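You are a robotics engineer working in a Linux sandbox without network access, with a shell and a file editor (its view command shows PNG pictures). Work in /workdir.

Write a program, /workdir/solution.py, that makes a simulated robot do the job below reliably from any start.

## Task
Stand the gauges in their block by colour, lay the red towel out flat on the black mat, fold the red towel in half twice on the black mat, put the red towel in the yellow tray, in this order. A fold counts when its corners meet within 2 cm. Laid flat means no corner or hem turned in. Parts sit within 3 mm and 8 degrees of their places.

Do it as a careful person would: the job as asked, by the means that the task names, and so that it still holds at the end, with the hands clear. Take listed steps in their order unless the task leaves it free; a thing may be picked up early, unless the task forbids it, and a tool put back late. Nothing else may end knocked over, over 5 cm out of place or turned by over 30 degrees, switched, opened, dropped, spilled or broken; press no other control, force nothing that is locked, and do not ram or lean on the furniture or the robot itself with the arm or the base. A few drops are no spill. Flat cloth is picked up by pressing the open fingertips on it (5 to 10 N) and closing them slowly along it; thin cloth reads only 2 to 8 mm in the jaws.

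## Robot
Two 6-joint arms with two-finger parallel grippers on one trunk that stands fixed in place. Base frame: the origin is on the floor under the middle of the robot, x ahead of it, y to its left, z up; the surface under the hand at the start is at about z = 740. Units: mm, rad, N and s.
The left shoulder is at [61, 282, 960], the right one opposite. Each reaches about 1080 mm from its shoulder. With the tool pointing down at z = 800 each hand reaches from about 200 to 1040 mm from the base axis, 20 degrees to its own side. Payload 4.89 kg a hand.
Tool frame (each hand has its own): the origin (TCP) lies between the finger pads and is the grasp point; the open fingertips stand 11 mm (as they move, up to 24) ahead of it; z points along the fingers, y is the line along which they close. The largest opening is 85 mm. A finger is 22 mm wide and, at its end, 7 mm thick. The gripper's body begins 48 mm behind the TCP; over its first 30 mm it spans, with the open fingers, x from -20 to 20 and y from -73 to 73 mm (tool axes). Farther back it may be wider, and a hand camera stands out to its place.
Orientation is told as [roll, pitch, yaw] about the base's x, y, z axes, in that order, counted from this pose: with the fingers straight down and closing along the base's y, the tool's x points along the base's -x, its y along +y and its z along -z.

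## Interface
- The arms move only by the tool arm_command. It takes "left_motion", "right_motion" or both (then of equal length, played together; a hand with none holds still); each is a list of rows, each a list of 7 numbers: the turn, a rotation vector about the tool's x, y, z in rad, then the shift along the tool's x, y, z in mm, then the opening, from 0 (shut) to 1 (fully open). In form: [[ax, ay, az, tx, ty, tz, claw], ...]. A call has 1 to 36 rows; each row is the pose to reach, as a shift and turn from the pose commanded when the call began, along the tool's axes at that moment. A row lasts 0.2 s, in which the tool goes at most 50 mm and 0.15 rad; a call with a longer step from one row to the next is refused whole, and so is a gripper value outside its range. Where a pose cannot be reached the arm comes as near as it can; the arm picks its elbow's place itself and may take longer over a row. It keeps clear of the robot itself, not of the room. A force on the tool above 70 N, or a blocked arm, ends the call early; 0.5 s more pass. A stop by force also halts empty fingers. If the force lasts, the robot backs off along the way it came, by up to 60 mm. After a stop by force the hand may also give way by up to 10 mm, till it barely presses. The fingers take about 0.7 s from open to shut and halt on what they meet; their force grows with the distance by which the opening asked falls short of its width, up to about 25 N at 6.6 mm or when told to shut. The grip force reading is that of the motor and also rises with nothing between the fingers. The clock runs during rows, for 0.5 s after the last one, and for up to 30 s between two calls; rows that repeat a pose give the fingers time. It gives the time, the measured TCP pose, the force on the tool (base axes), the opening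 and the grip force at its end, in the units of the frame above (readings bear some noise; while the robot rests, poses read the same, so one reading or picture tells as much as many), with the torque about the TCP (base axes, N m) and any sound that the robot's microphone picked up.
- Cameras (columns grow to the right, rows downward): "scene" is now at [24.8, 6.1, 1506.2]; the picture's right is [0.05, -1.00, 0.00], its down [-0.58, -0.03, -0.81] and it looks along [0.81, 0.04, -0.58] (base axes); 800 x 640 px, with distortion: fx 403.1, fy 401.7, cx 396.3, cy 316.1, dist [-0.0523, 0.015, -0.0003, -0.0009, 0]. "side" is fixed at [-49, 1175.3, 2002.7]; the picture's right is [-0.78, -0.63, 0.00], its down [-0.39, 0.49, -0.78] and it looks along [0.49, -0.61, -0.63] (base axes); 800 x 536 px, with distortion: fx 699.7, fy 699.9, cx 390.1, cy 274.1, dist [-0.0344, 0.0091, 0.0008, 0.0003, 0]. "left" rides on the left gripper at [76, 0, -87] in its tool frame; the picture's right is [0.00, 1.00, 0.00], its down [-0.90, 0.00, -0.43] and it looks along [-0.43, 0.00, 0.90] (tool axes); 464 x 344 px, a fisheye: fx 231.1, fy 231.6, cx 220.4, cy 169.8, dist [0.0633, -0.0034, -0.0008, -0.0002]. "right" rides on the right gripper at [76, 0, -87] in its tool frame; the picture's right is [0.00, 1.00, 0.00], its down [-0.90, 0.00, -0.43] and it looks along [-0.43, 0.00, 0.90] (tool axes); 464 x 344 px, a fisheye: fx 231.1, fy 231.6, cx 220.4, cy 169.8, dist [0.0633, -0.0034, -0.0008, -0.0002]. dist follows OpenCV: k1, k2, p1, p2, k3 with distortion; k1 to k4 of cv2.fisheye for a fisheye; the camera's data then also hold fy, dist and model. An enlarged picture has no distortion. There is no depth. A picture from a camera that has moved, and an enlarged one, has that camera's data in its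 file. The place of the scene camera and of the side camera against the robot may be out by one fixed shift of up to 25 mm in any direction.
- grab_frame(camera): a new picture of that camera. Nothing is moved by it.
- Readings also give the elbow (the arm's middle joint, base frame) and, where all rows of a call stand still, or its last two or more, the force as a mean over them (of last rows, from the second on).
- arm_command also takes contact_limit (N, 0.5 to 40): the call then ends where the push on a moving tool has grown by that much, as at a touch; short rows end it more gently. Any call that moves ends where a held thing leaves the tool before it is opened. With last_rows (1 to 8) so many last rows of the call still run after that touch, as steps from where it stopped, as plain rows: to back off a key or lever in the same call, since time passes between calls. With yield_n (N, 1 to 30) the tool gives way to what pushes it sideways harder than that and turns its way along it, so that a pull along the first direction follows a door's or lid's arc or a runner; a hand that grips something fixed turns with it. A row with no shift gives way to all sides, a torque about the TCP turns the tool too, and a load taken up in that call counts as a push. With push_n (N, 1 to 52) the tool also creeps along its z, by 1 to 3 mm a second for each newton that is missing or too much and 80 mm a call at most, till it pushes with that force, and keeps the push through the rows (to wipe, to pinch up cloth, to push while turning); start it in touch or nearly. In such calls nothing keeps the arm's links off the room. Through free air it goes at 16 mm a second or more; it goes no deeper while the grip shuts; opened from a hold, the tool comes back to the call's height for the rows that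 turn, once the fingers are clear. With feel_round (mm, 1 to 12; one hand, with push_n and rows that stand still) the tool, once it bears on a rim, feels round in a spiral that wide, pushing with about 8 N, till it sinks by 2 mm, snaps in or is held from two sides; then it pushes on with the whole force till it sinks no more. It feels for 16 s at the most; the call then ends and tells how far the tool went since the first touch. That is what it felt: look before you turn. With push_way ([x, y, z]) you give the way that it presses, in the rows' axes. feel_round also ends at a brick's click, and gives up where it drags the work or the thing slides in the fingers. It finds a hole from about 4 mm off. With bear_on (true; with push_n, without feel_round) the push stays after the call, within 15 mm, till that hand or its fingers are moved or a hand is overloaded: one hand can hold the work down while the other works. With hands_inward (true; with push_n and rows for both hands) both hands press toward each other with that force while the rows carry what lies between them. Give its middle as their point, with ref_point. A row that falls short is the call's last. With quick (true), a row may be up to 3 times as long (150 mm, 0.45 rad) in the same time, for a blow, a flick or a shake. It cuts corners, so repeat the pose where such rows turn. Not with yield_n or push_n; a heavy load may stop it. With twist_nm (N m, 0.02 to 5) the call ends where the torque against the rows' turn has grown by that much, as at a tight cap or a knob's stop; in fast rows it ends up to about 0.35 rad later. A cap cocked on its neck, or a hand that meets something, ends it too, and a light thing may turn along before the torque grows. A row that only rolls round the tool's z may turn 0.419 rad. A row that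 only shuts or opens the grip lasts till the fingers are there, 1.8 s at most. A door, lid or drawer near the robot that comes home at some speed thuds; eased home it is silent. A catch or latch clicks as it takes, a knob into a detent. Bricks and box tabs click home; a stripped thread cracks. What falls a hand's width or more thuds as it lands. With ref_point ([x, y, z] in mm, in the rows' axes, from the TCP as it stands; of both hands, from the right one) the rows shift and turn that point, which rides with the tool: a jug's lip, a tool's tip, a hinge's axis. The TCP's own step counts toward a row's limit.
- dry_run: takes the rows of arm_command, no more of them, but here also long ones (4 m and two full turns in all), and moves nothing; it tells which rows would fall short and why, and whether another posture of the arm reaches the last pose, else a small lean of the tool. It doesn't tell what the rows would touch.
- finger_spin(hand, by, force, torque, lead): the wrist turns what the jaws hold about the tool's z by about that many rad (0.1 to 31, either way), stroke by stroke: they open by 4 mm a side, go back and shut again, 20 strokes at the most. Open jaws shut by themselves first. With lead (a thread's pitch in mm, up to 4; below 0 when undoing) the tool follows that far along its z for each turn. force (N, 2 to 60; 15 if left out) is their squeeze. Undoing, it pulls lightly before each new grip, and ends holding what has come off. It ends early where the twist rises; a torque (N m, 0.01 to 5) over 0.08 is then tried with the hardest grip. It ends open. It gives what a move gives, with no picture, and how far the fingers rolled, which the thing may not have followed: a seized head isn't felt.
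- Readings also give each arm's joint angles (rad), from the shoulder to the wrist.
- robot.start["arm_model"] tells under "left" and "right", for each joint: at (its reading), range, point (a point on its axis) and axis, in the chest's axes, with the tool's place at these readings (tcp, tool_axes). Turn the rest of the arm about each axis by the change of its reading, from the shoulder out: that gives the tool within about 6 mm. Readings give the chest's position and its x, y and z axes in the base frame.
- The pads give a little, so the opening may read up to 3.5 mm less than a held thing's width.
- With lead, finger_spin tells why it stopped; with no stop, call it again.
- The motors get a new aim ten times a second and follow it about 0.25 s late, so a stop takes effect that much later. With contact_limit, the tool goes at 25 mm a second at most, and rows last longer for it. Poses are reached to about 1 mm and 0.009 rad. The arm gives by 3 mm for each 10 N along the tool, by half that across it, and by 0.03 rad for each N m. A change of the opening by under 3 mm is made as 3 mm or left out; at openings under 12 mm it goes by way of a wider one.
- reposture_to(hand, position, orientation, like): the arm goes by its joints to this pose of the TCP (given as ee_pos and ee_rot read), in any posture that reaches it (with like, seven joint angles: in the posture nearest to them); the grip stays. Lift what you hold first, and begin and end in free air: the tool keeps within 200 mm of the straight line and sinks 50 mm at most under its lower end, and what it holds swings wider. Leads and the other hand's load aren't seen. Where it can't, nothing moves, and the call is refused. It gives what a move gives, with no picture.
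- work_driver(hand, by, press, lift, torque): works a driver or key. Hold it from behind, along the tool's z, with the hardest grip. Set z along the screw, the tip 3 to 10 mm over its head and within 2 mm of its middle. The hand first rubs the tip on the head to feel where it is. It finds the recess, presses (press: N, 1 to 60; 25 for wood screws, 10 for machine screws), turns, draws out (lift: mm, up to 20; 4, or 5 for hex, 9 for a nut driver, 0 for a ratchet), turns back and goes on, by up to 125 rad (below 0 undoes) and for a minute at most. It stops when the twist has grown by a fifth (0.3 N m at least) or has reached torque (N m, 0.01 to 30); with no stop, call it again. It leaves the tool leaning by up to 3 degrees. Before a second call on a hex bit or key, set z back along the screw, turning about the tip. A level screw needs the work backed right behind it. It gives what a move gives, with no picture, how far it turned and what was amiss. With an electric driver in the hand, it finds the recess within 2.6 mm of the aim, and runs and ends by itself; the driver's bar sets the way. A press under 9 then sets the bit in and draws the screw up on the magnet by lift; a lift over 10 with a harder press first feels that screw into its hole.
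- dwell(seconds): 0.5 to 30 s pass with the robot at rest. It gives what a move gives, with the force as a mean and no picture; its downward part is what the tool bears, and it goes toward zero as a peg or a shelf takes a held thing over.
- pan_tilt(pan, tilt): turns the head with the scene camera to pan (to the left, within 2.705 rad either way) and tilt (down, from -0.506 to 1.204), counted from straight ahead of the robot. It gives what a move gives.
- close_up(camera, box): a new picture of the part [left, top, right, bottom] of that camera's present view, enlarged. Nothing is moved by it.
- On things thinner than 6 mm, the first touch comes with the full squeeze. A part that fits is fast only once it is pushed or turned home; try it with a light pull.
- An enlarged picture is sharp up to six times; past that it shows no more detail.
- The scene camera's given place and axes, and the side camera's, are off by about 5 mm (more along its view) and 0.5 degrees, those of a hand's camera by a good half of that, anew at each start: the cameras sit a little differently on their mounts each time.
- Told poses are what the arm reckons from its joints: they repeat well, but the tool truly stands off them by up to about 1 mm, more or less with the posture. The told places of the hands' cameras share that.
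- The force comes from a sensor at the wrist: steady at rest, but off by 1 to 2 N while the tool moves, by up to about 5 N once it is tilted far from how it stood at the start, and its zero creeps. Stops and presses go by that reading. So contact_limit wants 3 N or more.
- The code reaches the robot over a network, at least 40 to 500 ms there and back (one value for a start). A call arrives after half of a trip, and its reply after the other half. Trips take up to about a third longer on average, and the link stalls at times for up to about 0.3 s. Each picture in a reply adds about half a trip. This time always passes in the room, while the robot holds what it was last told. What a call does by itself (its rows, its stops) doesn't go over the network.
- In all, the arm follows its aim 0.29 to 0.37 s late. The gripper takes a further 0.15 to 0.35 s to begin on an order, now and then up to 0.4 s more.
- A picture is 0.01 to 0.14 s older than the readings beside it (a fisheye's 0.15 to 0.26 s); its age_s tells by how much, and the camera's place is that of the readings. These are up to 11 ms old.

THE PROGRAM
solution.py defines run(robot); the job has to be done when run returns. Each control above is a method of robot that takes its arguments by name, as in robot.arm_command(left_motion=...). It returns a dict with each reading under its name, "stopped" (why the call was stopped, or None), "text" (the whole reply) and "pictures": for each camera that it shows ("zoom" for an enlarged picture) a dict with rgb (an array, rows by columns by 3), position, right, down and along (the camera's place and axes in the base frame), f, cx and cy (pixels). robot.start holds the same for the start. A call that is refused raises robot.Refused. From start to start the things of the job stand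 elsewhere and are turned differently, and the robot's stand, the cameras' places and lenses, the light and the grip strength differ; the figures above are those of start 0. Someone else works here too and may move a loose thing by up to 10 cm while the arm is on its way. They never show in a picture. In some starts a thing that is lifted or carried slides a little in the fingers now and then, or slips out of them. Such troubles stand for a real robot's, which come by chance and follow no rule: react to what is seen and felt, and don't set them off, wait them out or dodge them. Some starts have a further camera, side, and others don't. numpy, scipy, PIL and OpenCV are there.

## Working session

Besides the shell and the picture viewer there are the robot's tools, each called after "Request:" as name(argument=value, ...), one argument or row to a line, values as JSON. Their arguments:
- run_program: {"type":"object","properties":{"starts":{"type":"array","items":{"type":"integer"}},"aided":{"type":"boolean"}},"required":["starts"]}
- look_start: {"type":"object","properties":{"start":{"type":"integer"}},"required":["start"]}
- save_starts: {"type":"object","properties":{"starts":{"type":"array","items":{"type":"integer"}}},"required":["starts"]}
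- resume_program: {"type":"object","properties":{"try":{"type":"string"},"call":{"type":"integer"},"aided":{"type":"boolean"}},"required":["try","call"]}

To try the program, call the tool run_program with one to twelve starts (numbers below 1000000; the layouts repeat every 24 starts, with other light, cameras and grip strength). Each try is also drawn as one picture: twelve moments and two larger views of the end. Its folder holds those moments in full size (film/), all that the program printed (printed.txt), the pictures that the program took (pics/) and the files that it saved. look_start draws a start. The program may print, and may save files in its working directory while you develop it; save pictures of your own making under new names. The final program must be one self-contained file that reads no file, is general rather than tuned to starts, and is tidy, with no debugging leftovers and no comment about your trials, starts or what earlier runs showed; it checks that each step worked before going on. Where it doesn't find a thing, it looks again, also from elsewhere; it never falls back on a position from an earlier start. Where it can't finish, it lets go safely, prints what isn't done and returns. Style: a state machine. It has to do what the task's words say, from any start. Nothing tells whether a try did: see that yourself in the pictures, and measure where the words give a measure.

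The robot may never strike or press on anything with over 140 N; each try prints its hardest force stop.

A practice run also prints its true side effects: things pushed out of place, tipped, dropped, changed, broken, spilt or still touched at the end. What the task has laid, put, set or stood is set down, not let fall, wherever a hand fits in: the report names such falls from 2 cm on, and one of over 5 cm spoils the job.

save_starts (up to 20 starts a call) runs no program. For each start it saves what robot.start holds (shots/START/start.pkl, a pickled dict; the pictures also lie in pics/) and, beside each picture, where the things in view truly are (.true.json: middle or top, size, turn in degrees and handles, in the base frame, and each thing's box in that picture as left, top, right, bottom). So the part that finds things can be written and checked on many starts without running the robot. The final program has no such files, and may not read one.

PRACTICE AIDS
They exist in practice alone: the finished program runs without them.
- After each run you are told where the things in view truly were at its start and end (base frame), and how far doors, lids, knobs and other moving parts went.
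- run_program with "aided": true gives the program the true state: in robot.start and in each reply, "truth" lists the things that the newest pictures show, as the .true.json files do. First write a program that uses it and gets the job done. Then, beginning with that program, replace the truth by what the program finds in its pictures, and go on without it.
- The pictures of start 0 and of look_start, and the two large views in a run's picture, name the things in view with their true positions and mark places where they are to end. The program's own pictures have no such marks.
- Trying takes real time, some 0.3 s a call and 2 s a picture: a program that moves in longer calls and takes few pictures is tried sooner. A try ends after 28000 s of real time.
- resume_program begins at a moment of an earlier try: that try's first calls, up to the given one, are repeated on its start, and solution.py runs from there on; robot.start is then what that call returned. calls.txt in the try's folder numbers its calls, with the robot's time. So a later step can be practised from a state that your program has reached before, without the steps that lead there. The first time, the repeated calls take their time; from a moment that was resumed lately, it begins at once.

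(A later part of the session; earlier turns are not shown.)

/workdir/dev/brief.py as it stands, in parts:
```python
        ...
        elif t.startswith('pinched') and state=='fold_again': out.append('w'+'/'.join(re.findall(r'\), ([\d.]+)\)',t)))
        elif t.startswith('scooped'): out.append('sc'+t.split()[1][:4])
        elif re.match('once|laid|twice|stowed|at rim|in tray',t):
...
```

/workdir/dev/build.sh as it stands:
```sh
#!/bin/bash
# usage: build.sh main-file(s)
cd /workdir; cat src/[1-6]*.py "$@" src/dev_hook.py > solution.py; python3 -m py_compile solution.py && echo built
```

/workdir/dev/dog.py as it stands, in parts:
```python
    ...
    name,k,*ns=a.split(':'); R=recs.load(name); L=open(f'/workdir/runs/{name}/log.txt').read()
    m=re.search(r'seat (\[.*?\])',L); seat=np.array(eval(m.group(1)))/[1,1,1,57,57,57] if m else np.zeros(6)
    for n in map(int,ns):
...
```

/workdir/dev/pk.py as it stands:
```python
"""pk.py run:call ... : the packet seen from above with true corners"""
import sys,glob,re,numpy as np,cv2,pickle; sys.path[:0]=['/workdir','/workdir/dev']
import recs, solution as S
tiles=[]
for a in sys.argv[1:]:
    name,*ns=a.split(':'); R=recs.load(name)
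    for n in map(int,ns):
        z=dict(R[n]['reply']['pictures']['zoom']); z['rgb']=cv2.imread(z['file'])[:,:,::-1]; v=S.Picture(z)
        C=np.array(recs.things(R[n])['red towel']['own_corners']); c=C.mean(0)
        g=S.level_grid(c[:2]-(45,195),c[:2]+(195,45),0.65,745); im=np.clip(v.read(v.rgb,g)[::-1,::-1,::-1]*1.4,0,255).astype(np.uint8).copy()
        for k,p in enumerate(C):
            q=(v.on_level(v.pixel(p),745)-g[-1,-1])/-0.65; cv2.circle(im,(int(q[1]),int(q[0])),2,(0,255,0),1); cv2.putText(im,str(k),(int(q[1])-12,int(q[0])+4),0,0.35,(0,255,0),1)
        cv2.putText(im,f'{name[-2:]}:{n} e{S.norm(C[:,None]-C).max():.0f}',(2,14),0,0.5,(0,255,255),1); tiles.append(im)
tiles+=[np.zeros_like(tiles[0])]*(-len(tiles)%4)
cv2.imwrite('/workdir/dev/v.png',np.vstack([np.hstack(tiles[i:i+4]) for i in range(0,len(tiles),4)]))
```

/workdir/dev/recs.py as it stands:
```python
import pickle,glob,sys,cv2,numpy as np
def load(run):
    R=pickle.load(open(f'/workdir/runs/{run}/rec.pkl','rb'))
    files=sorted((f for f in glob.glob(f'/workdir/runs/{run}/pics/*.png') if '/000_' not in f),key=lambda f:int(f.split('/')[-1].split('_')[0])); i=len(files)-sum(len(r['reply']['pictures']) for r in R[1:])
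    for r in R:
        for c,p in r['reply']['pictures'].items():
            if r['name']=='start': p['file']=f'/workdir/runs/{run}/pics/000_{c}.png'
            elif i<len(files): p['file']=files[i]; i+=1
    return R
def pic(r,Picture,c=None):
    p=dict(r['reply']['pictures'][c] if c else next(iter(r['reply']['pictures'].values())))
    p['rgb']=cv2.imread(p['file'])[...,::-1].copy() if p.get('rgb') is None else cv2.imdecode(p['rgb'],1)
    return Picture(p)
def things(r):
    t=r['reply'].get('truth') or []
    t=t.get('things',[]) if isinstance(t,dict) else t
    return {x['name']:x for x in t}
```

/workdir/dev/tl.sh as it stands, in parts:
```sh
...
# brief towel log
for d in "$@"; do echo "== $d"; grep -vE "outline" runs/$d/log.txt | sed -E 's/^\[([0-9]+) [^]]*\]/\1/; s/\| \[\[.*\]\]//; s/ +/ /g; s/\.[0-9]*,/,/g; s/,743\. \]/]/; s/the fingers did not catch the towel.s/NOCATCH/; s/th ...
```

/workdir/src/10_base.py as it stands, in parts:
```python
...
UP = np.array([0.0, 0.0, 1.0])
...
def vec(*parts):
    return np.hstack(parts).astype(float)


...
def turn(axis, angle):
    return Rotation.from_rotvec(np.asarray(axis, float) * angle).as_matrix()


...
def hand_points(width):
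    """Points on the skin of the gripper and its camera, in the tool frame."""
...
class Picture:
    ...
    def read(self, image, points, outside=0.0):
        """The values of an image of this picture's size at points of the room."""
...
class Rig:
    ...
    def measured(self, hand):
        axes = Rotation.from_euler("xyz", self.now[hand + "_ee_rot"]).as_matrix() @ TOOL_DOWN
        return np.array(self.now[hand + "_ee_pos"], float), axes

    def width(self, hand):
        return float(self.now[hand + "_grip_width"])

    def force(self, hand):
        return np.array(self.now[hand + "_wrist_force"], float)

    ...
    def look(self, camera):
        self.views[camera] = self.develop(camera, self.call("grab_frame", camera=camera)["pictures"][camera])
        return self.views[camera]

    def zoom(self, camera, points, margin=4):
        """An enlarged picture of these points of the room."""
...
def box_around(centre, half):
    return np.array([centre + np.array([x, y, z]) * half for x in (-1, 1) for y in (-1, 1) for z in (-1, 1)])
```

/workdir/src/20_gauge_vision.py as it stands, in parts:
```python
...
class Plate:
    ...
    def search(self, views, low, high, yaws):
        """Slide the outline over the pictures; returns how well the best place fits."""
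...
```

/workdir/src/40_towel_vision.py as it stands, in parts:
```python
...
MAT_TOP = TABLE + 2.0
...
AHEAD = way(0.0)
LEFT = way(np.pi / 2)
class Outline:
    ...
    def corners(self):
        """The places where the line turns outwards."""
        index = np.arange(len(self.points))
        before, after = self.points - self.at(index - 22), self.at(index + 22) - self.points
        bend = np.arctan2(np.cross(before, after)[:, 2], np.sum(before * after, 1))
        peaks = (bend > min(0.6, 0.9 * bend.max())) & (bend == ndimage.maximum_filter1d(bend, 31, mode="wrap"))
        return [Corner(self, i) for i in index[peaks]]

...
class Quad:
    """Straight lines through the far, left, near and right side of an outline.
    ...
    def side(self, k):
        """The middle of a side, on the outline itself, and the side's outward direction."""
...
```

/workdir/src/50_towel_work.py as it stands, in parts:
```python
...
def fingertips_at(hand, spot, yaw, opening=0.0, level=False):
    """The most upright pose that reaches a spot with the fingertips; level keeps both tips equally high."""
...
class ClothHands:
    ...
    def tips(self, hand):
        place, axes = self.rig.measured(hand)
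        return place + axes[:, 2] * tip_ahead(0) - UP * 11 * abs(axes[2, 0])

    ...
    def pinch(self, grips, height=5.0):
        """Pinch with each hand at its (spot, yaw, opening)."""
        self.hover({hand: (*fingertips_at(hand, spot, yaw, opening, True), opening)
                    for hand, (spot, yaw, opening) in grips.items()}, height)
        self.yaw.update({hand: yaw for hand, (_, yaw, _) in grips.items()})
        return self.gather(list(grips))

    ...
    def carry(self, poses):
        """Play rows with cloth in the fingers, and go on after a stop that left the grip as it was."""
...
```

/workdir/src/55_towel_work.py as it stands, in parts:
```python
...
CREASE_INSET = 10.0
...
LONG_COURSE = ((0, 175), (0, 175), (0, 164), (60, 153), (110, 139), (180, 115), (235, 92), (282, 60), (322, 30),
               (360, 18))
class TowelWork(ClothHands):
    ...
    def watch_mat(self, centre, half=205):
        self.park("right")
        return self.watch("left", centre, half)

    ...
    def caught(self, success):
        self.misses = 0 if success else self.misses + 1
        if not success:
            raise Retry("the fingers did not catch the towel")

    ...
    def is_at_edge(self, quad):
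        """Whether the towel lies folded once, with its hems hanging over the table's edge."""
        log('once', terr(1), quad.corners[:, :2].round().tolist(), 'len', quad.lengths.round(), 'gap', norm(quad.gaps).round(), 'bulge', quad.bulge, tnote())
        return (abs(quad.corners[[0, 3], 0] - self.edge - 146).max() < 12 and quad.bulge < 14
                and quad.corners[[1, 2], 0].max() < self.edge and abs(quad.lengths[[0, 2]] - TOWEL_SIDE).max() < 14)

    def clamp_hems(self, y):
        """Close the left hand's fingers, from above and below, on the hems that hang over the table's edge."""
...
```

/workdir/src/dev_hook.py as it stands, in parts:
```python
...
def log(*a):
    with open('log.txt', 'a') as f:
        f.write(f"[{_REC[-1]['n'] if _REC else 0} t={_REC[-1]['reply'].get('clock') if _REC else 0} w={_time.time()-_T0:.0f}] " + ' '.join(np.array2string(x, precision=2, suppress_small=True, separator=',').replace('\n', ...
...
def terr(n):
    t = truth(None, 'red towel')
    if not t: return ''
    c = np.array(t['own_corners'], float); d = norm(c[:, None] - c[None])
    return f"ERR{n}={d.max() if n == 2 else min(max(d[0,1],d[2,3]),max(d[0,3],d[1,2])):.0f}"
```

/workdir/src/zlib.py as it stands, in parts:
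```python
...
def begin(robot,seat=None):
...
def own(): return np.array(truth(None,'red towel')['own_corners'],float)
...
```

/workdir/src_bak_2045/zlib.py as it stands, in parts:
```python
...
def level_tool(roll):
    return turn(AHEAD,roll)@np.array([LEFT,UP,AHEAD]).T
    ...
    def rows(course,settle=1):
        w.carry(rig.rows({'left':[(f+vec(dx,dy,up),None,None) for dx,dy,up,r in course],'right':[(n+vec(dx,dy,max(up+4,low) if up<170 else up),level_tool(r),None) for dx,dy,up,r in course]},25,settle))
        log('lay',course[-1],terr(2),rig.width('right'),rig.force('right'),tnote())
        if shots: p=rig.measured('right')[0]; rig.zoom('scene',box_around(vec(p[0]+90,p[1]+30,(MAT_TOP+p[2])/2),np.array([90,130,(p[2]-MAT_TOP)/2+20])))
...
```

Request:
run_program(
  starts=[25,26,27,30,32,35,38,40,41,42,45,46],
  aided=true,
)

```text
start 25: the program ran to its end; ended at 622 s after 239 calls; force stops 0; side effects: none; picture: runs/038_start25/film.png
truly, at the start (base frame, mm): red pin gauge middle [679.0, 311.0, 750.0], turned 57.0 degrees; orange pin gauge middle [760.0, 227.0, 770.0], turned -8.0 degrees; yellow pin gauge middle [680.0, 236.0, 770.0], turned -94.0 degrees; green pin gauge middle [792.0, 434.0, 770.0], turned -177.0 degrees; blue pin gauge middle [802.0, 470.0, 770.0], turned 0.0 degrees; black pin gauge middle [850.0, 340.0, 767.0], turned -28.0 degrees; red towel middle [733.0, -361.0, 758.0], its own corners [[722.0, -380.0, 741.0], [746.0, -447.0, 758.0], [784.0, -448.0, 744.0], [714.0, -268.0, 741.0]], 23% lying open; black mat top [850.0, -20.0, 742.0], turned -90.0 degrees; towel tray top [1087.0, -375.0, 744.0], turned -88.0 degrees; grey drip stand middle [780.0, 320.0, 752.0], turned -90.0 degrees
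truly, at the end (base frame, mm): red pin gauge middle [679.0, 311.0, 750.0], turned 57.0 degrees; orange pin gauge middle [760.0, 227.0, 770.0], turned -8.0 degrees; yellow pin gauge middle [680.0, 236.0, 770.0], turned -94.0 degrees; green pin gauge middle [792.0, 434.0, 770.0], turned -177.0 degrees; blue pin gauge middle [802.0, 470.0, 770.0], turned 0.0 degrees; black pin gauge middle [850.0, 340.0, 767.0], turned -28.0 degrees; red towel middle [1053.0, -416.0, 753.0], its own corners [[968.0, -365.0, 782.0], [985.0, -359.0, 767.0], [986.0, -339.0, 765.0], [988.0, -353.0, 776.0]], 24% lying open; black mat top [850.0, -20.0, 742.0], turned -90.0 degrees; towel tray top [1087.0, -375.0, 744.0], turned -88.0 degrees; yellow tray middle [1087.0, -375.0, 755.0], turned -88.0 degrees

start 26: the program ran to its end; ended at 550 s after 183 calls; force stops 0; side effects: none; picture: runs/038_start26/film.png
truly, at the start (base frame, mm): red pin gauge middle [686.0, 348.0, 750.0], turned -44.0 degrees; orange pin gauge middle [807.0, 320.0, 774.0], turned -90.0 degrees; yellow pin gauge middle [757.0, 279.0, 770.0], turned 15.0 degrees; green pin gauge middle [681.0, 460.0, 770.0], turned -6.0 degrees; blue pin gauge middle [682.0, 415.0, 770.0], turned -71.0 degrees; black pin gauge middle [847.0, 391.0, 770.0], turned -146.0 degrees; red towel middle [748.0, -345.0, 761.0], its own corners [[740.0, -364.0, 741.0], [728.0, -433.0, 759.0], [718.0, -407.0, 773.0], [702.0, -234.0, 741.0]], 23% lying open; black mat top [850.0, 30.0, 742.0], turned -90.0 degrees; towel tray top [1053.0, -366.0, 744.0], turned -70.0 degrees; grey drip stand middle [780.0, 370.0, 752.0], turned -90.0 degrees
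truly, at the end (base frame, mm): red pin gauge middle [686.0, 348.0, 750.0], turned -44.0 degrees; orange pin gauge middle [807.0, 320.0, 774.0], turned -90.0 degrees; yellow pin gauge middle [757.0, 279.0, 770.0], turned 15.0 degrees; green pin gauge middle [681.0, 460.0, 770.0], turned -6.0 degrees; blue pin gauge middle [682.0, 415.0, 770.0], turned -71.0 degrees; black pin gauge middle [847.0, 391.0, 770.0], turned -146.0 degrees; red towel middle [891.0, 109.0, 744.0], its own corners [[1055.0, -45.0, 746.0], [999.0, 227.0, 746.0], [731.0, 268.0, 747.0], [730.0, -55.0, 743.0]], 96% lying open; black mat top [850.0, 30.0, 742.0], turned -90.0 degrees; towel tray top [1053.0, -366.0, 744.0], turned -70.0 degrees; grey drip stand middle [780.0, 370.0, 752.0], turned -90.0 degrees

start 27: the program ran to its end; ended at 599 s after 182 calls; force stops 0; side effects: none; picture: runs/038_start27/film.png
truly, at the start (base frame, mm): red pin gauge middle [753.0, 470.0, 774.0], turned -90.0 degrees; orange pin gauge middle [821.0, 352.0, 752.0], turned -179.0 degrees; yellow pin gauge middle [676.0, 418.0, 770.0], turned 39.0 degrees; green pin gauge middle [732.0, 562.0, 770.0], turned 15.0 degrees; blue pin gauge middle [743.0, 612.0, 770.0], turned 159.0 degrees; black pin gauge middle [851.0, 530.0, 770.0], turned 60.0 degrees; red towel middle [720.0, -260.0, 763.0], its own corners [[699.0, -278.0, 741.0], [706.0, -336.0, 759.0], [710.0, -346.0, 751.0], [692.0, -154.0, 741.0]], 22% lying open; black mat top [850.0, 130.0, 742.0], turned -90.0 degrees; towel tray top [1079.0, -261.0, 744.0], turned -59.0 degrees; grey drip stand middle [780.0, 470.0, 752.0], turned -90.0 degrees
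truly, at the end (base frame, mm): red pin gauge middle [753.0, 470.0, 774.0], turned -90.0 degrees; orange pin gauge middle [821.0, 352.0, 752.0], turned -179.0 degrees; yellow pin gauge middle [676.0, 418.0, 770.0], turned 39.0 degrees; green pin gauge middle [732.0, 562.0, 770.0], turned 15.0 degrees; blue pin gauge middle [743.0, 612.0, 770.0], turned 159.0 degrees; black pin gauge middle [851.0, 530.0, 770.0], turned 60.0 degrees; red towel middle [1040.0, -285.0, 750.0], its own corners [[940.0, -255.0, 761.0], [940.0, -252.0, 761.0], [936.0, -245.0, 762.0], [942.0, -267.0, 774.0]], 26% lying open; black mat top [850.0, 130.0, 742.0], turned -90.0 degrees; towel tray top [1079.0, -261.0, 744.0], turned -59.0 degrees; yellow tray middle [1079.0, -261.0, 755.0], turned -59.0 degrees; grey drip stand middle [780.0, 470.0, 752.0], turned -90.0 degrees

start 30: the program ran to its end; ended at 529 s after 173 calls; force stops 0; side effects: none; picture: runs/038_start30/film.png
truly, at the start (base frame, mm): red pin gauge middle [644.0, 337.0, 750.0], turned -4.0 degrees; orange pin gauge middle [826.0, 259.0, 751.0], turned 174.0 degrees; yellow pin gauge middle [666.0, 270.0, 770.0], turned 126.0 degrees; green pin gauge middle [645.0, 486.0, 770.0], turned 142.0 degrees; blue pin gauge middle [704.0, 450.0, 770.0], turned 120.0 degrees; black pin gauge middle [807.0, 370.0, 774.0], turned -90.0 degrees; red towel middle [741.0, -336.0, 760.0], its own corners [[731.0, -364.0, 741.0], [734.0, -412.0, 766.0], [739.0, -415.0, 766.0], [700.0, -224.0, 741.0]], 23% lying open; black mat top [850.0, 30.0, 742.0], turned -90.0 degrees; towel tray top [1080.0, -365.0, 744.0], turned -84.0 degrees; grey drip stand middle [780.0, 370.0, 752.0], turned -90.0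 degrees
truly, at the end (base frame, mm): red pin gauge middle [644.0, 337.0, 750.0], turned -4.0 degrees; orange pin gauge middle [826.0, 259.0, 751.0], turned 174.0 degrees; yellow pin gauge middle [666.0, 270.0, 770.0], turned 126.0 degrees; green pin gauge middle [645.0, 486.0, 770.0], turned 142.0 degrees; blue pin gauge middle [704.0, 450.0, 770.0], turned 120.0 degrees; black pin gauge middle [807.0, 370.0, 774.0], turned -90.0 degrees; red towel middle [760.0, -219.0, 751.0], its own corners [[692.0, -215.0, 741.0], [661.0, -237.0, 745.0], [690.0, -217.0, 757.0], [732.0, -211.0, 745.0]], 25% lying open; black mat top [850.0, 30.0, 742.0], turned -90.0 degrees; towel tray top [1080.0, -365.0, 744.0], turned -84.0 degrees; yellow tray middle [1080.0, -365.0, 755.0], turned -84.0 degrees

start 32: the program ran to its end; ended at 491 s after 168 calls; force stops 0; side effects: none; picture: runs/038_start32/film.png
truly, at the start (base frame, mm): red pin gauge middle [698.0, 376.0, 751.0], turned -87.0 degrees; orange pin gauge middle [846.0, 281.0, 770.0], turned -179.0 degrees; yellow pin gauge middle [696.0, 302.0, 751.0], turned -93.0 degrees; green pin gauge middle [922.0, 532.0, 770.0], turned -134.0 degrees; blue pin gauge middle [762.0, 490.0, 770.0], turned 135.0 degrees; black pin gauge middle [853.0, 356.0, 770.0], turned 96.0 degrees; red towel middle [717.0, -348.0, 760.0], its own corners [[722.0, -379.0, 745.0], [724.0, -434.0, 754.0], [715.0, -435.0, 756.0], [690.0, -228.0, 741.0]], 22% lying open; black mat top [850.0, 30.0, 742.0], turned -90.0 degrees; towel tray top [1060.0, -366.0, 744.0], turned -105.0 degrees; grey drip stand middle [780.0, 370.0, 752.0], turned -90.0 degrees
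truly, at the end (base frame, mm): red pin gauge middle [698.0, 376.0, 751.0], turned -87.0 degrees; orange pin gauge middle [846.0, 281.0, 770.0], turned -179.0 degrees; yellow pin gauge middle [696.0, 302.0, 751.0], turned -93.0 degrees; green pin gauge middle [922.0, 532.0, 770.0], turned -134.0 degrees; blue pin gauge middle [762.0, 490.0, 770.0], turned 135.0 degrees; black pin gauge middle [853.0, 356.0, 770.0], turned 96.0 degrees; red towel middle [693.0, 11.0, 754.0], its own corners [[638.0, 174.0, 743.0], [864.0, 21.0, 743.0], [646.0, -98.0, 743.0], [637.0, -73.0, 744.0]], 41% lying open; black mat top [850.0, 30.0, 742.0], turned -90.0 degrees; towel tray top [1060.0, -366.0, 744.0], turned -105.0 degrees

start 35: the program ran to its end; ended at 743 s after 212 calls; force stops 0; side effects: none; picture: runs/038_start35/film.png
truly, at the start (base frame, mm): red pin gauge middle [647.0, 440.0, 750.0], turned 177.0 degrees; orange pin gauge middle [796.0, 380.0, 770.0], turned 169.0 degrees; yellow pin gauge middle [711.0, 368.0, 751.0], turned -60.0 degrees; green pin gauge middle [827.0, 596.0, 770.0], turned -19.0 degrees; blue pin gauge middle [684.0, 511.0, 770.0], turned -135.0 degrees; black pin gauge middle [844.0, 478.0, 770.0], turned -81.0 degrees; red towel middle [713.0, -270.0, 759.0], its own corners [[704.0, -292.0, 741.0], [739.0, -359.0, 760.0], [711.0, -321.0, 769.0], [648.0, -175.0, 741.0]], 23% lying open; black mat top [850.0, 130.0, 742.0], turned -90.0 degrees; towel tray top [1011.0, -275.0, 744.0], turned -87.0 degrees; grey drip stand middle [780.0, 470.0, 752.0], turned -90.0 degrees
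truly, at the end (base frame, mm): red pin gauge middle [647.0, 440.0, 750.0], turned 177.0 degrees; orange pin gauge middle [796.0, 380.0, 770.0], turned 169.0 degrees; yellow pin gauge middle [711.0, 368.0, 751.0], turned -60.0 degrees; green pin gauge middle [827.0, 596.0, 770.0], turned -19.0 degrees; blue pin gauge middle [684.0, 511.0, 770.0], turned -135.0 degrees; black pin gauge middle [844.0, 478.0, 770.0], turned -81.0 degrees; red towel middle [692.0, 110.0, 748.0], its own corners [[792.0, 45.0, 753.0], [684.0, 298.0, 746.0], [854.0, 155.0, 753.0], [689.0, -78.0, 758.0]], 52% lying open; black mat top [850.0, 130.0, 742.0], turned -90.0 degrees; towel tray top [1011.0, -275.0, 744.0], turned -87.0 degrees

start 38: the program ran to its end; ended at 832 s after 274 calls; force stops 0; side effects: none; picture: runs/038_start38/film.png
truly, at the start (base frame, mm): red pin gauge middle [717.0, 318.0, 750.0], turned -177.0 degrees; orange pin gauge middle [807.0, 220.0, 774.0], turned -90.0 degrees; yellow pin gauge middle [670.0, 206.0, 770.0], turned -164.0 degrees; green pin gauge middle [848.0, 299.0, 770.0], turned -2.0 degrees; blue pin gauge middle [671.0, 351.0, 770.0], turned -129.0 degrees; black pin gauge middle [847.0, 239.0, 770.0], turned 3.0 degrees; red towel middle [739.0, -460.0, 759.0], its own corners [[736.0, -489.0, 741.0], [766.0, -545.0, 762.0], [738.0, -514.0, 766.0], [676.0, -359.0, 741.0]], 24% lying open; black mat top [850.0, -70.0, 742.0], turned -90.0 degrees; towel tray top [1039.0, -463.0, 744.0], turned -86.0 degrees; grey drip stand middle [780.0, 270.0, 752.0], turned -90.0 degrees
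truly, at the end (base frame, mm): red pin gauge middle [717.0, 318.0, 750.0], turned -177.0 degrees; orange pin gauge middle [807.0, 220.0, 774.0], turned -90.0 degrees; yellow pin gauge middle [670.0, 206.0, 770.0], turned -164.0 degrees; green pin gauge middle [848.0, 299.0, 770.0], turned -2.0 degrees; blue pin gauge middle [671.0, 351.0, 770.0], turned -129.0 degrees; black pin gauge middle [847.0, 239.0, 770.0], turned 3.0 degrees; red towel middle [1056.0, -475.0, 749.0], its own corners [[985.0, -390.0, 750.0], [987.0, -396.0, 745.0], [1011.0, -384.0, 745.0], [989.0, -384.0, 745.0]], 26% lying open; black mat top [850.0, -70.0, 742.0], turned -90.0 degrees; towel tray top [1039.0, -463.0, 744.0], turned -86.0 degrees; yellow tray middle [1039.0, -463.0, 755.0], turned -86.0 degrees

start 40: the program ran to its end; ended at 818 s after 227 calls; force stops 0; side effects: none; picture: runs/038_start40/film.png
truly, at the start (base frame, mm): red pin gauge middle [662.0, 322.0, 750.0], turned -4.0 degrees; orange pin gauge middle [839.0, 320.0, 750.0], turned 165.0 degrees; yellow pin gauge middle [733.0, 267.0, 770.0], turned -72.0 degrees; green pin gauge middle [848.0, 441.0, 765.0], turned -108.0 degrees; blue pin gauge middle [737.0, 517.0, 770.0], turned -99.0 degrees; black pin gauge middle [850.0, 382.0, 767.0], turned -142.0 degrees; red towel middle [736.0, -328.0, 760.0], its own corners [[728.0, -345.0, 741.0], [735.0, -409.0, 752.0], [726.0, -402.0, 758.0], [689.0, -218.0, 741.0]], 22% lying open; black mat top [850.0, 30.0, 742.0], turned -90.0 degrees; towel tray top [1047.0, -350.0, 744.0], turned -61.0 degrees; grey drip stand middle [780.0, 370.0, 752.0], turned -90.0 degrees
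truly, at the end (base frame, mm): red pin gauge middle [662.0, 322.0, 750.0], turned -4.0 degrees; orange pin gauge middle [839.0, 320.0, 750.0], turned 165.0 degrees; yellow pin gauge middle [733.0, 267.0, 770.0], turned -72.0 degrees; green pin gauge middle [848.0, 441.0, 765.0], turned -108.0 degrees; blue pin gauge middle [737.0, 517.0, 770.0], turned -99.0 degrees; black pin gauge middle [850.0, 382.0, 767.0], turned -142.0 degrees; red towel middle [1045.0, -386.0, 748.0], its own corners [[943.0, -357.0, 745.0], [943.0, -372.0, 760.0], [935.0, -357.0, 755.0], [943.0, -354.0, 750.0]], 27% lying open; black mat top [850.0, 30.0, 742.0], turned -90.0 degrees; towel tray top [1047.0, -350.0, 744.0], turned -61.0 degrees; yellow tray middle [1047.0, -350.0, 755.0], turned -61.0 degrees

start 41: the program ran to its end; ended at 696 s after 198 calls; force stops 0; side effects: none; picture: runs/038_start41/film.png
truly, at the start (base frame, mm): red pin gauge middle [672.0, 420.0, 750.0], turned -118.0 degrees; orange pin gauge middle [803.0, 279.0, 770.0], turned 3.0 degrees; yellow pin gauge middle [654.0, 304.0, 770.0], turned 25.0 degrees; green pin gauge middle [851.0, 451.0, 770.0], turned -49.0 degrees; blue pin gauge middle [864.0, 501.0, 770.0], turned -54.0 degrees; black pin gauge middle [849.0, 375.0, 767.0], turned 81.0 degrees; red towel middle [741.0, -337.0, 757.0], its own corners [[732.0, -360.0, 741.0], [742.0, -421.0, 760.0], [743.0, -411.0, 761.0], [688.0, -219.0, 741.0]], 26% lying open; black mat top [850.0, 30.0, 742.0], turned -90.0 degrees; towel tray top [1082.0, -358.0, 744.0], turned -73.0 degrees; grey drip stand middle [780.0, 370.0, 752.0], turned -90.0 degrees
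truly, at the end (base frame, mm): red pin gauge middle [672.0, 420.0, 750.0], turned -118.0 degrees; orange pin gauge middle [803.0, 279.0, 770.0], turned 3.0 degrees; yellow pin gauge middle [654.0, 304.0, 770.0], turned 25.0 degrees; green pin gauge middle [851.0, 451.0, 770.0], turned -49.0 degrees; blue pin gauge middle [864.0, 501.0, 770.0], turned -54.0 degrees; black pin gauge middle [849.0, 375.0, 767.0], turned 81.0 degrees; red towel middle [766.0, 8.0, 749.0], its own corners [[930.0, 154.0, 743.0], [899.0, -122.0, 746.0], [647.0, -98.0, 749.0], [660.0, 168.0, 746.0]], 75% lying open; black mat top [850.0, 30.0, 742.0], turned -90.0 degrees; towel tray top [1082.0, -358.0, 744.0], turned -73.0 degrees

start 42: the program ran to its end; ended at 650 s after 216 calls; force stops 0; side effects: none; picture: runs/038_start42/film.png
truly, at the start (base frame, mm): red pin gauge middle [679.0, 400.0, 750.0], turned 178.0 degrees; orange pin gauge middle [853.0, 381.0, 770.0], turned 19.0 degrees; yellow pin gauge middle [639.0, 354.0, 770.0], turned -21.0 degrees; green pin gauge middle [816.0, 569.0, 770.0], turned 15.0 degrees; blue pin gauge middle [643.0, 463.0, 770.0], turned -166.0 degrees; black pin gauge middle [807.0, 420.0, 774.0], turned -90.0 degrees; red towel middle [730.0, -286.0, 761.0], its own corners [[725.0, -307.0, 741.0], [732.0, -373.0, 746.0], [707.0, -360.0, 754.0], [716.0, -189.0, 741.0]], 21% lying open; black mat top [850.0, 80.0, 742.0], turned -90.0 degrees; towel tray top [1047.0, -329.0, 744.0], turned -85.0 degrees; grey drip stand middle [780.0, 420.0, 752.0], turned -90.0 degrees
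truly, at the end (base frame, mm): red pin gauge middle [679.0, 400.0, 750.0], turned 178.0 degrees; orange pin gauge middle [853.0, 381.0, 770.0], turned 19.0 degrees; yellow pin gauge middle [639.0, 354.0, 770.0], turned -21.0 degrees; green pin gauge middle [816.0, 569.0, 770.0], turned 15.0 degrees; blue pin gauge middle [643.0, 463.0, 770.0], turned -166.0 degrees; black pin gauge middle [807.0, 420.0, 774.0], turned -90.0 degrees; red towel middle [865.0, 114.0, 744.0], its own corners [[1030.0, -46.0, 743.0], [998.0, 261.0, 743.0], [704.0, 272.0, 750.0], [750.0, 32.0, 749.0]], 96% lying open; black mat top [850.0, 80.0, 742.0], turned -90.0 degrees; towel tray top [1047.0, -329.0, 744.0], turned -85.0 degrees

start 45: the program ran to its end; ended at 946 s after 267 calls; force stops 0; side effects: none; picture: runs/038_start45/film.png
truly, at the start (base frame, mm): red pin gauge middle [689.0, 347.0, 751.0], turned -85.0 degrees; orange pin gauge middle [822.0, 216.0, 770.0], turned 70.0 degrees; yellow pin gauge middle [762.0, 220.0, 770.0], turned -48.0 degrees; green pin gauge middle [792.0, 383.0, 774.0], turned -79.0 degrees; blue pin gauge middle [654.0, 301.0, 770.0], turned 25.0 degrees; black pin gauge middle [833.0, 385.0, 751.0], turned 168.0 degrees; red towel middle [718.0, -393.0, 759.0], its own corners [[713.0, -412.0, 741.0], [721.0, -473.0, 747.0], [734.0, -501.0, 741.0], [696.0, -283.0, 741.0]], 21% lying open; black mat top [850.0, -20.0, 742.0], turned -90.0 degrees; towel tray top [1015.0, -412.0, 744.0], turned -101.0 degrees; grey drip stand middle [775.0, 328.0, 752.0], turned -79.0 degrees
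truly, at the end (base frame, mm): red pin gauge middle [689.0, 347.0, 751.0], turned -85.0 degrees; orange pin gauge middle [822.0, 216.0, 770.0], turned 70.0 degrees; yellow pin gauge middle [762.0, 220.0, 770.0], turned -48.0 degrees; green pin gauge middle [792.0, 383.0, 774.0], turned -79.0 degrees; blue pin gauge middle [654.0, 301.0, 770.0], turned 25.0 degrees; black pin gauge middle [833.0, 385.0, 751.0], turned 168.0 degrees; red towel middle [758.0, -21.0, 747.0], its own corners [[626.0, -181.0, 746.0], [872.0, -166.0, 755.0], [925.0, 127.0, 759.0], [649.0, 133.0, 743.0]], 80% lying open; black mat top [850.0, -20.0, 742.0], turned -90.0 degrees; towel tray top [1015.0, -412.0, 744.0], turned -101.0 degrees

start 46: the program ran to its end; ended at 529 s after 154 calls; force stops 0; side effects: none; picture: runs/038_start46/film.png
truly, at the start (base frame, mm): red pin gauge middle [716.0, 361.0, 750.0], turned -164.0 degrees; orange pin gauge middle [840.0, 319.0, 774.0], turned -90.0 degrees; yellow pin gauge middle [738.0, 278.0, 770.0], turned 155.0 degrees; green pin gauge middle [840.0, 419.0, 774.0], turned -90.0 degrees; blue pin gauge middle [863.0, 491.0, 770.0], turned -4.0 degrees; black pin gauge middle [840.0, 369.0, 774.0], turned -90.0 degrees; red towel middle [737.0, -334.0, 761.0], its own corners [[725.0, -372.0, 741.0], [768.0, -419.0, 764.0], [785.0, -398.0, 760.0], [668.0, -281.0, 755.0]], 23% lying open; black mat top [850.0, 30.0, 742.0], turned -90.0 degrees; towel tray top [1048.0, -356.0, 744.0], turned -69.0 degrees
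truly, at the end (base frame, mm): red pin gauge middle [716.0, 361.0, 750.0], turned -164.0 degrees; orange pin gauge middle [840.0, 319.0, 774.0], turned -90.0 degrees; yellow pin gauge middle [738.0, 278.0, 770.0], turned 155.0 degrees; green pin gauge middle [840.0, 419.0, 774.0], turned -90.0 degrees; blue pin gauge middle [863.0, 491.0, 770.0], turned -4.0 degrees; black pin gauge middle [840.0, 369.0, 774.0], turned -90.0 degrees; red towel middle [701.0, 27.0, 749.0], its own corners [[701.0, -124.0, 743.0], [686.0, 182.0, 743.0], [861.0, 114.0, 774.0], [614.0, -73.0, 741.0]], 44% lying open; black mat top [850.0, 30.0, 742.0], turned -90.0 degrees; towel tray top [1048.0, -356.0, 744.0], turned -69.0 degrees
```

```bash
cd /workdir; grep -h ASIDE runs/038_start*/log.txt | awk '{printf "%s ",$5}'; echo; sed -i "s/elif t.startswith('scooped')/elif t.startswith('regrip'): out.append('rg'+t.split()[1][:3])\n        elif t.startswith('ASIDE'): out.append('A'+t.split()[1][:2])\n        elif t.startswith('scooped')/" dev/brief.py; python3 dev/brief.py 038; grep -h crest runs/038*/log.txt | cut -d' ' -f5- | paste -sd' '
```

```text
16.00 32.00 16.00 32.00 32.00 16.00 32.00 32.00 16.00 32.00 16.00 32.00 
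25 [1700s] A16 T359 T393 SW3.2/249 a57 a64 a54 a65 77:L=0.86 83:S=0.99 BR[1,5,7,4] BR[1,2,5,5] H13[139,138] 110:ONCE=12 c2.4 w2.0 118:LAID=26 126:TWICE=27 rg2.4 132:AT RIM=27 134:IN TRA=36 139:STOWED=36 CYCLE DONE 143:!is out of reach 147:!is out of reach 151:!is out of reach 155:!is out of reach 159:!is out of reach 163:!is out of reach 167:!is out of reach 171:!is out of reach 175:!is out of reach 179:!is out of reach 183:!is out of reach 187:!is out of reach 191:!is out of reach 195:!is out of reach 199:!is out of reach 203:!is out of reach 207:!is out of reach 211:!is out of reach 215:!is out of reach 219:!is out of reach 223:!is out of reach 227:!is out of reach 231:!is out of reach 235:!is out of reach
26 [1898s] A32 T268 T283 T294 a43 a47 a42 a46 79:L=0.41 T326 T344 T340 SW7.1/200 a43 a58 a47 a63 148:L=0.82 HEM a82 164:L=0.93 170:S=0.97 BR[22,4,4,2] BR[22,1,4,4]
27 [1863s] A16 T355 T406 SW1.2/308 a83 67:L=0.89 73:S=1.01 H9[140,134] 85:ONCE=9 c2.8 w2.1 93:LAID=23 101:TWICE=23 T406 SW2.1/295 a84 131:L=0.89 137:S=1.01 H9[139,142] 149:ONCE=9 c2.8 w2.8 157:LAID=26 165:TWICE=26 rg3.2 171:AT RIM=25 173:IN TRA=25 178:STOWED=26 CYCLE DONE
30 [1836s] A32 T260 T410 SW1.5/299 a76 a77 a66 a78 77:L=0.90 83:S=1.00 BR[1,3,6,3] H8[139,145] 103:ONCE=8 c2.4 w2.0 111:LAID=29 119:TWICE=28 rg2.0 125:AT RIM=29 127:IN TRA=26 132:STOWED=26 CYCLE DONE T170 T182 T165 SW 166:!a part of  is out of reach
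32 [1817s] A32 T386 SW3.6/238 a53 a62 a43 a67 65:L=0.92 71:S=1.00 H8[139,138] 83:ONCE=8 c2.3 w1.9 91:LAID=19 99:TWICE=18 rg2.7 105:AT RIM=15 107:IN TRA=14 112:STOWED=13 CYCLE DONE T177 T291 T260 SW8.0/248 a36 168:L=0.41
35 [2316s] A16 T341 42:!miss T401 SW1.4/308 a79 a74 a75 a79 88:L=0.88 94:S=0.93 100:S=1.00 106:S=1.02 BR[4,1,3,1] H9[139,137] 124:ONCE=4 c2.9 w2.0 132:LAID=30 140:TWICE=29 145:!has slipped from the fingers T298 T344 T348 SW8.1/294 a51 a45 a49 212:L=0.53
38 [2445s] A32 T287 41:!miss T402 SW8.2/276 a78 a82 82:L=0.84 88:S=1.01 BR[1,13,1,1] BR[2,9,2,1] 110:S=1.01 H20[142,135] 122:ONCE=23 c2.9 w7.9 130:LAID=32 138:TWICE=32 rg2.4 144:AT RIM=33 146:IN TRA=34 151:STOWED=34 CYCLE DONE T306 T307 T374 SW1.5/286 a83 207:L=0.92 213:S=0.98 BR[4,5,1,3] BR[4,6,1,2] H18[138,138] 241:ONCE=30 c3.3 w7.9 249:LAID=28 257:TWICE=28 rg2.9 263:AT RIM=28 265:IN TRA=27 270:STOWED=27 CYCLE DONE
40 [2416s] A32 T374 a73 a71 a68 a73 56:L=0.91 62:S=1.01 H9[134,140] 74:ONCE=4 c2.3 w1.6 82:LAID=10 90:TWICE=10 rg2.9 96:AT RIM=11 98:IN TRA=12 103:STOWED=12 CYCLE DONE T172 T307 T410 SW4.7/252 a53 a64 a50 a66 169:L=0.88 175:S=1.00 BR[2,4,4,7] H12[138,142] 194:ONCE=16 c2.3 w1.6 202:LAID=31 210:TWICE=28 rg2.3 216:AT RIM=30 218:IN TRA=21 223:STOWED=21 CYCLE DONE
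41 [2197s] A16 T361 T366 T408 SW2.0/290 a84 78:L=0.91 84:S=0.99 BR[4,9,1,0] BR[4,3,1,1] BR[9,4,2,1] 108:S=1.02 H10[138,139] 120:ONCE=9 c2.4 w2.0 128:LAID=29 136:TWICE=28 T204 T323 T361 SW5.1/248 a48 a56 a45 a54 198:L=0.77
42 [2030s] A32 T330 T358 T345 SW6.9/305 a68 a73 a58 a74 88:L=0.74 HEM a49 a53 a48 a55 111:L=0.62 HEM a84 125:L=0.92 131:S=1.01 BR[11,3,5,5] 146:S=1.01 BR[12,1,2,3] H43[164,143] T381 SW3.8/244 a58 a63 a49 a72 204:L=0.90 210:S=0.99 BR[6,2,55,2]
45 [1717s] A16 T250 T375 T352 SW1.4/292 a79 a73 a76 a80 87:L=0.81 HEM 89:!a hand did not get to HEM 95:!a hand did not get to HEM 101:!a hand did not get to HEM 107:!a hand did not get to HEM 113:!a hand did not get to HEM 119:!a hand did not get to HEM 125:!a hand did not get to HEM 131:!a hand did not get to HEM 137:!a hand did not get to HEM 143:!a hand did not get to HEM 149:!a hand did not get to HEM 155:!a hand did not get to HEM 161:!a hand did not get to HEM 167:!a hand did not get to HEM 173:!a hand did not get to HEM 179:!a hand did not get to HEM 185:!a hand did not get to HEM 191:!a hand did not get to HEM 197:!a hand did not get to HEM 203:!a hand did not get to HEM 209:!a hand did not get to HEM 215:!a hand did not get to HEM 221:!a hand did not get to HEM 227:!a hand did not get to HEM 233:!a hand did not get to HEM 239:!a hand did not get to HEM 245:!a hand did not get to HEM 251:!a hand did not get to HEM 257:!a hand did not get to HEM 263:!a hand did not get to
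46 [1915s] A32 T280 T396 SW3.0/284 a84 68:L=0.89 74:S=1.00 H9[146,147] 86:ONCE=10 c2.3 w2.0 94:LAID=30 102:TWICE=31 T194 T311 T316 SW5.3/286 a27 154:L=0.44
[-18.13, 16.37,  8.  ] 0.17 [-10.27, 25.72,  8.  ] 0.12 [-25.11, 15.97,  8.  ] 0.12 [-11.3 , 24.86,  8.  ] 0.08 [-17.29, 20.08,  8.  ] 0.12 [-8.26,19.01, 8.  ] 0.05 [-13.54, 20.13,  8.  ] 0.09 [-7.27,22.93, 8.  ] 0.07
```

```bash
cd /workdir && python3 dev/pk.py 038_start25:126 038_start27:101:165 038_start30:119 038_start32:99 038_start35:140 038_start38:138:257 038_start40:90:210 038_start41:136 038_start46:102; for s in 25 27 30 32 35 40 41 46; do grep -E "once E|laid" runs/038_start$s/log.txt | sed -E 's/ t=\S+ w=[0-9]+//; s/\.0//g; s/array//g; s/  */ /g; s/, /,/g' | awk -F'|' -v s=$s '{print s, substr($1,1,19), $2}' | head -2; done
```

```text
25 [110] once ERR1=12   [[587,-143,736],[583,178,743],[589,186,737],[589,-141,733]] 0.5
25 [118] laid ERR2=26   [[646,-55,744],[633,-70,753],[640,-45,750],[645,-54,746]] 0.24
27 [85] once ERR1=9 [[  [[582,250,735],[581,-73,737],[589,-76,733],[586,250,735]] 0.5
27 [93] laid ERR2=23 2  [[632,69,749],[653,72,743],[654,73,744],[631,71,747]] 0.25
30 [103] once ERR1=8 [  [[584,-126,732],[585,197,743],[591,201,740],[584,-125,730]] 0.5
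30 [111] laid ERR2=29   [[652,2,743],[639,-13,750],[650,13,746],[652,2,745]] 0.24
32 [83] once ERR1=8 [[  [[586,189,738],[589,192,738],[585,-135,735],[581,-133,742]] 0.49
32 [91] laid ERR2=19 2  [[642,1,746],[641,8,743],[658,11,744],[656,9,743]] 0.25
35 [124] once ERR1=4 [  [[583,254,731],[582,-73,734],[585,-74,732],[587,252,731]] 0.49
35 [132] laid ERR2=30   [[630,52,749],[650,73,743],[650,73,745],[641,73,747]] 0.24
40 [74] once ERR1=4 [[  [[589,-135,733],[585,192,740],[584,191,740],[586,-133,734]] 0.5
40 [82] laid ERR2=10 2  [[650,6,745],[644,10,749],[644,7,750],[651,5,743]] 0.24
41 [120] once ERR1=9 [  [[589,-133,733],[593,192,742],[586,191,739],[582,-134,739]] 0.49
41 [128] laid ERR2=29   [[658,1,745],[651,6,754],[636,-16,743],[656,2,743]] 0.25
46 [86] once ERR1=10 [  [[581,193,737],[584,-133,730],[591,-133,726],[588,194,730]] 0.5
46 [94] laid ERR2=30 3  [[629,-19,753],[646,3,743],[647,4,745],[636,5,744]] 0.25
```

View /workdir/dev/v.png

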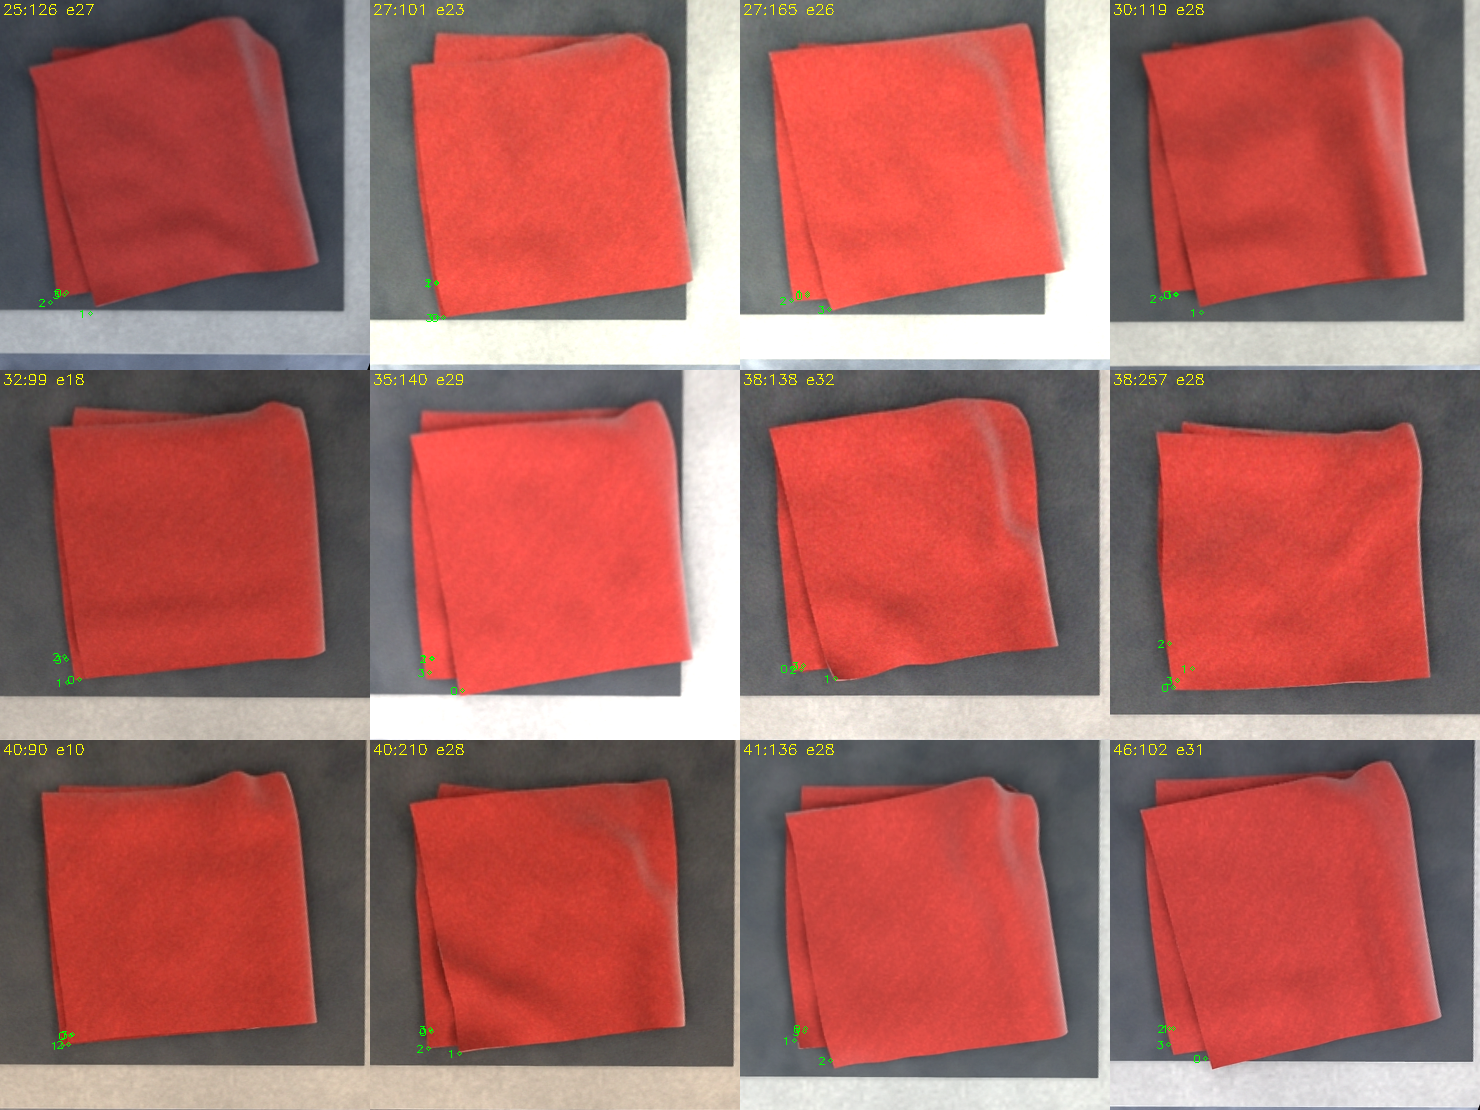

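```bash
cd /workdir
grep -h seat runs/038_start46/log.txt; cat > src/z4.py <<'E'
OLD=((0, 175), (0, 175), (0, 151), (60, 132), (150, 112), (200, 92), (250, 60), (290, 30), (330, 18))
def grip2(w,quad,aside=6.):
    hem, crease = quad.corners[[1, 2]].mean(0), quad.corners[[0, 3]].mean(0); crease[0] = quad.side(0)[0][0]
    w.caught(w.clamp_hems(hem[1] - aside)); w.caught(w.pinch({"right": (crease - AHEAD * CREASE_INSET, 0.0, 52.0)}, 5.0))
    near, far = (place * [1, 1, 0] + UP * MAT_TOP for place in (w.rig.aim["left"][0], w.tips("right")))
    c=own(); left=np.argsort(-c[:,1]); w.ids=list(left)
    return near,far
def show(w,name):
    c=own()[w.ids]; log(name,terr(2),(c-vec(w.rig.measured('left')[0][:2],742)).round().astype(int).tolist(),w.rig.width('left'),w.rig.width('right'),w.rig.force('left').round(1))
def lay2(w,near,far,name,course=LONG_COURSE,roll=1.42,pitch=0.,lag=0.,dx=76,late=False,taut=0.,nearup=4,shots=(),first_time=False):
    rig=w.rig; first=min(w.mat[1]+200,265.)-(360-course[-1][0])/3; L,R=[],[]
    pts=[(dx,first-near[1]-a,u) for a,u in course]
    if first_time: pts=[(0,0,60),(40,0,180),(40,0,180)]+pts
    else:
        y=rig.aim['left'][0][1]-near[1]; pts=[(dx,y+25,100),(dx,y+75,180),(dx,y+75,180)]+pts
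    for i,s in enumerate(pts):
        k=0 if i<3 else np.interp(s[2],(18,30,60),(1,.6,0)) if late else np.interp(s[2],(26,50,119,151),(1,.8,.2,0))
        axes=turn(LEFT,pitch*(0 if i<3 else np.interp(s[2],(30,120),(1,0))))@level_tool(roll*k)
        p=near+s+UP*nearup+LEFT*lag*(i>2)+AHEAD*24-axes[:,2]*24
        q=hand_points(16.)@axes.T+p; q=q[q[:,0]>596]; up=max(0,745-q[:,2].min()) if i>0 or not first_time else 0
        L.append((p+UP*up,axes,None)); R.append((*fingertips_at('right',far+s+UP*up+AHEAD*taut*(i>0),0.),None))
    a=0
    for b in list(shots)+[len(pts)]:
        w.carry(rig.rows({'left':L[a:b],'right':R[a:b]},25,2)); a=b; show(w,f'{name}@{pts[b-1][2]}+{up:.0f}'); rig.look('left')
        if shots or 1: rig.zoom('scene',box_around(vec(730,rig.aim['left'][0][1]+60,742+pts[b-1][2]/2),vec(100,130,70)))
def run(robot):
    rig,w=begin(robot,SEAT); quad=Quad(w.watch_mat(vec(670,30),160)); w.is_at_edge(quad)
    near,far=grip2(w,quad)
    lay2(w,near,far,'base',shots=(5,9,11),first_time=True)
    lay2(w,near,far,'noroll',roll=0.,pitch=0.6,dx=66)
    lay2(w,near,far,'lag',lag=15.)
    lay2(w,near,far,'taut',taut=6.)
    lay2(w,near,far,'old',course=OLD)
    lay2(w,near,far,'base')
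SEAT=[0,0,0,0,0,0]
E
python3 - <<'E'
import re
s=re.search(r'seat (\[.*?\])',open('/workdir/runs/038_start46/log.txt').read())[1]
t=open('/workdir/src/z4.py').read().replace('SEAT=[0,0,0,0,0,0]','SEAT='+s); open('/workdir/src/z4.py','w').write(t)
E
dev/build.sh src/zlib.py src/z4.py; sed -n '/def let_go/,/-- the gauges/p' src/60_job.py | head -0; grep -B3 -A3 "did not get" runs/038_start45/log.txt | head -12 | cut -c1-250; sed -n 88,92p runs/038_start45/calls.txt | cut -c1-200
```

```text
[15 t=None w=41] block [919.63,369.53,767.99] -0.70 seat [ 1.08,-0.3 , 1.52, 0.22, 0.01,-0.07] 0.12
built
[87 t=None w=986] quad [[939.0, 136.0], [633.0, 139.0], [632.0, -195.0], [889.0, -171.0]] len [312.,306.,334.,258.] gap [6.,2.,0.,8.] bulge 35.48 rough [12.4,17.5,41.7,11.6]
[87 t=None w=986] STATE open_towel
[87 t=None w=986] hems [(np.float64(2.7), -1, [935.0, 136.0], [879.0, -177.0]), (np.float64(2.1), 1, [935.0, 136.0], [630.0, 142.0]), (np.float64(2.1), -1, [630.0, 142.0], [935.0, 136.0])]
[89 t=283.2 w=996] RETRY a hand did not get to the towel
[89 t=283.2 w=996] STATE find_towel
[93 t=None w=1010] outline left 0.81 True | [[626,-181,746],[872,-166,755],[925,127,759],[649,133,743]] 0.8
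[93 t=None w=1010] STATE judge_towel
[93 t=None w=1010] quad [[938.0, 137.0], [633.0, 139.0], [632.0, -196.0], [882.0, -214.0]] len [355.,306.,335.,250.] gap [ 5., 3., 1.,41.] bulge 42.96 rough [10.7,18.2,44.3,13.6]
[93 t=None w=1010] STATE open_towel
[93 t=None w=1010] hems [(np.float64(2.7), -1, [936.0, 137.0], [878.0, -177.0]), (np.float64(2.2), 1, [936.0, 137.0], [630.0, 142.0]), (np.float64(2.2), -1, [630.0, 142.0], [936.0, 137.0])]
[95 t=304.9 w=1023] RETRY a hand did not get to the towel
[95 t=304.9 w=1023] STATE find_towel
88 277.1 s arm_command
89 283.2 s arm_command
90 289.0 s arm_command
91 289.2 s grab_frame
92 294.0 s arm_command
```

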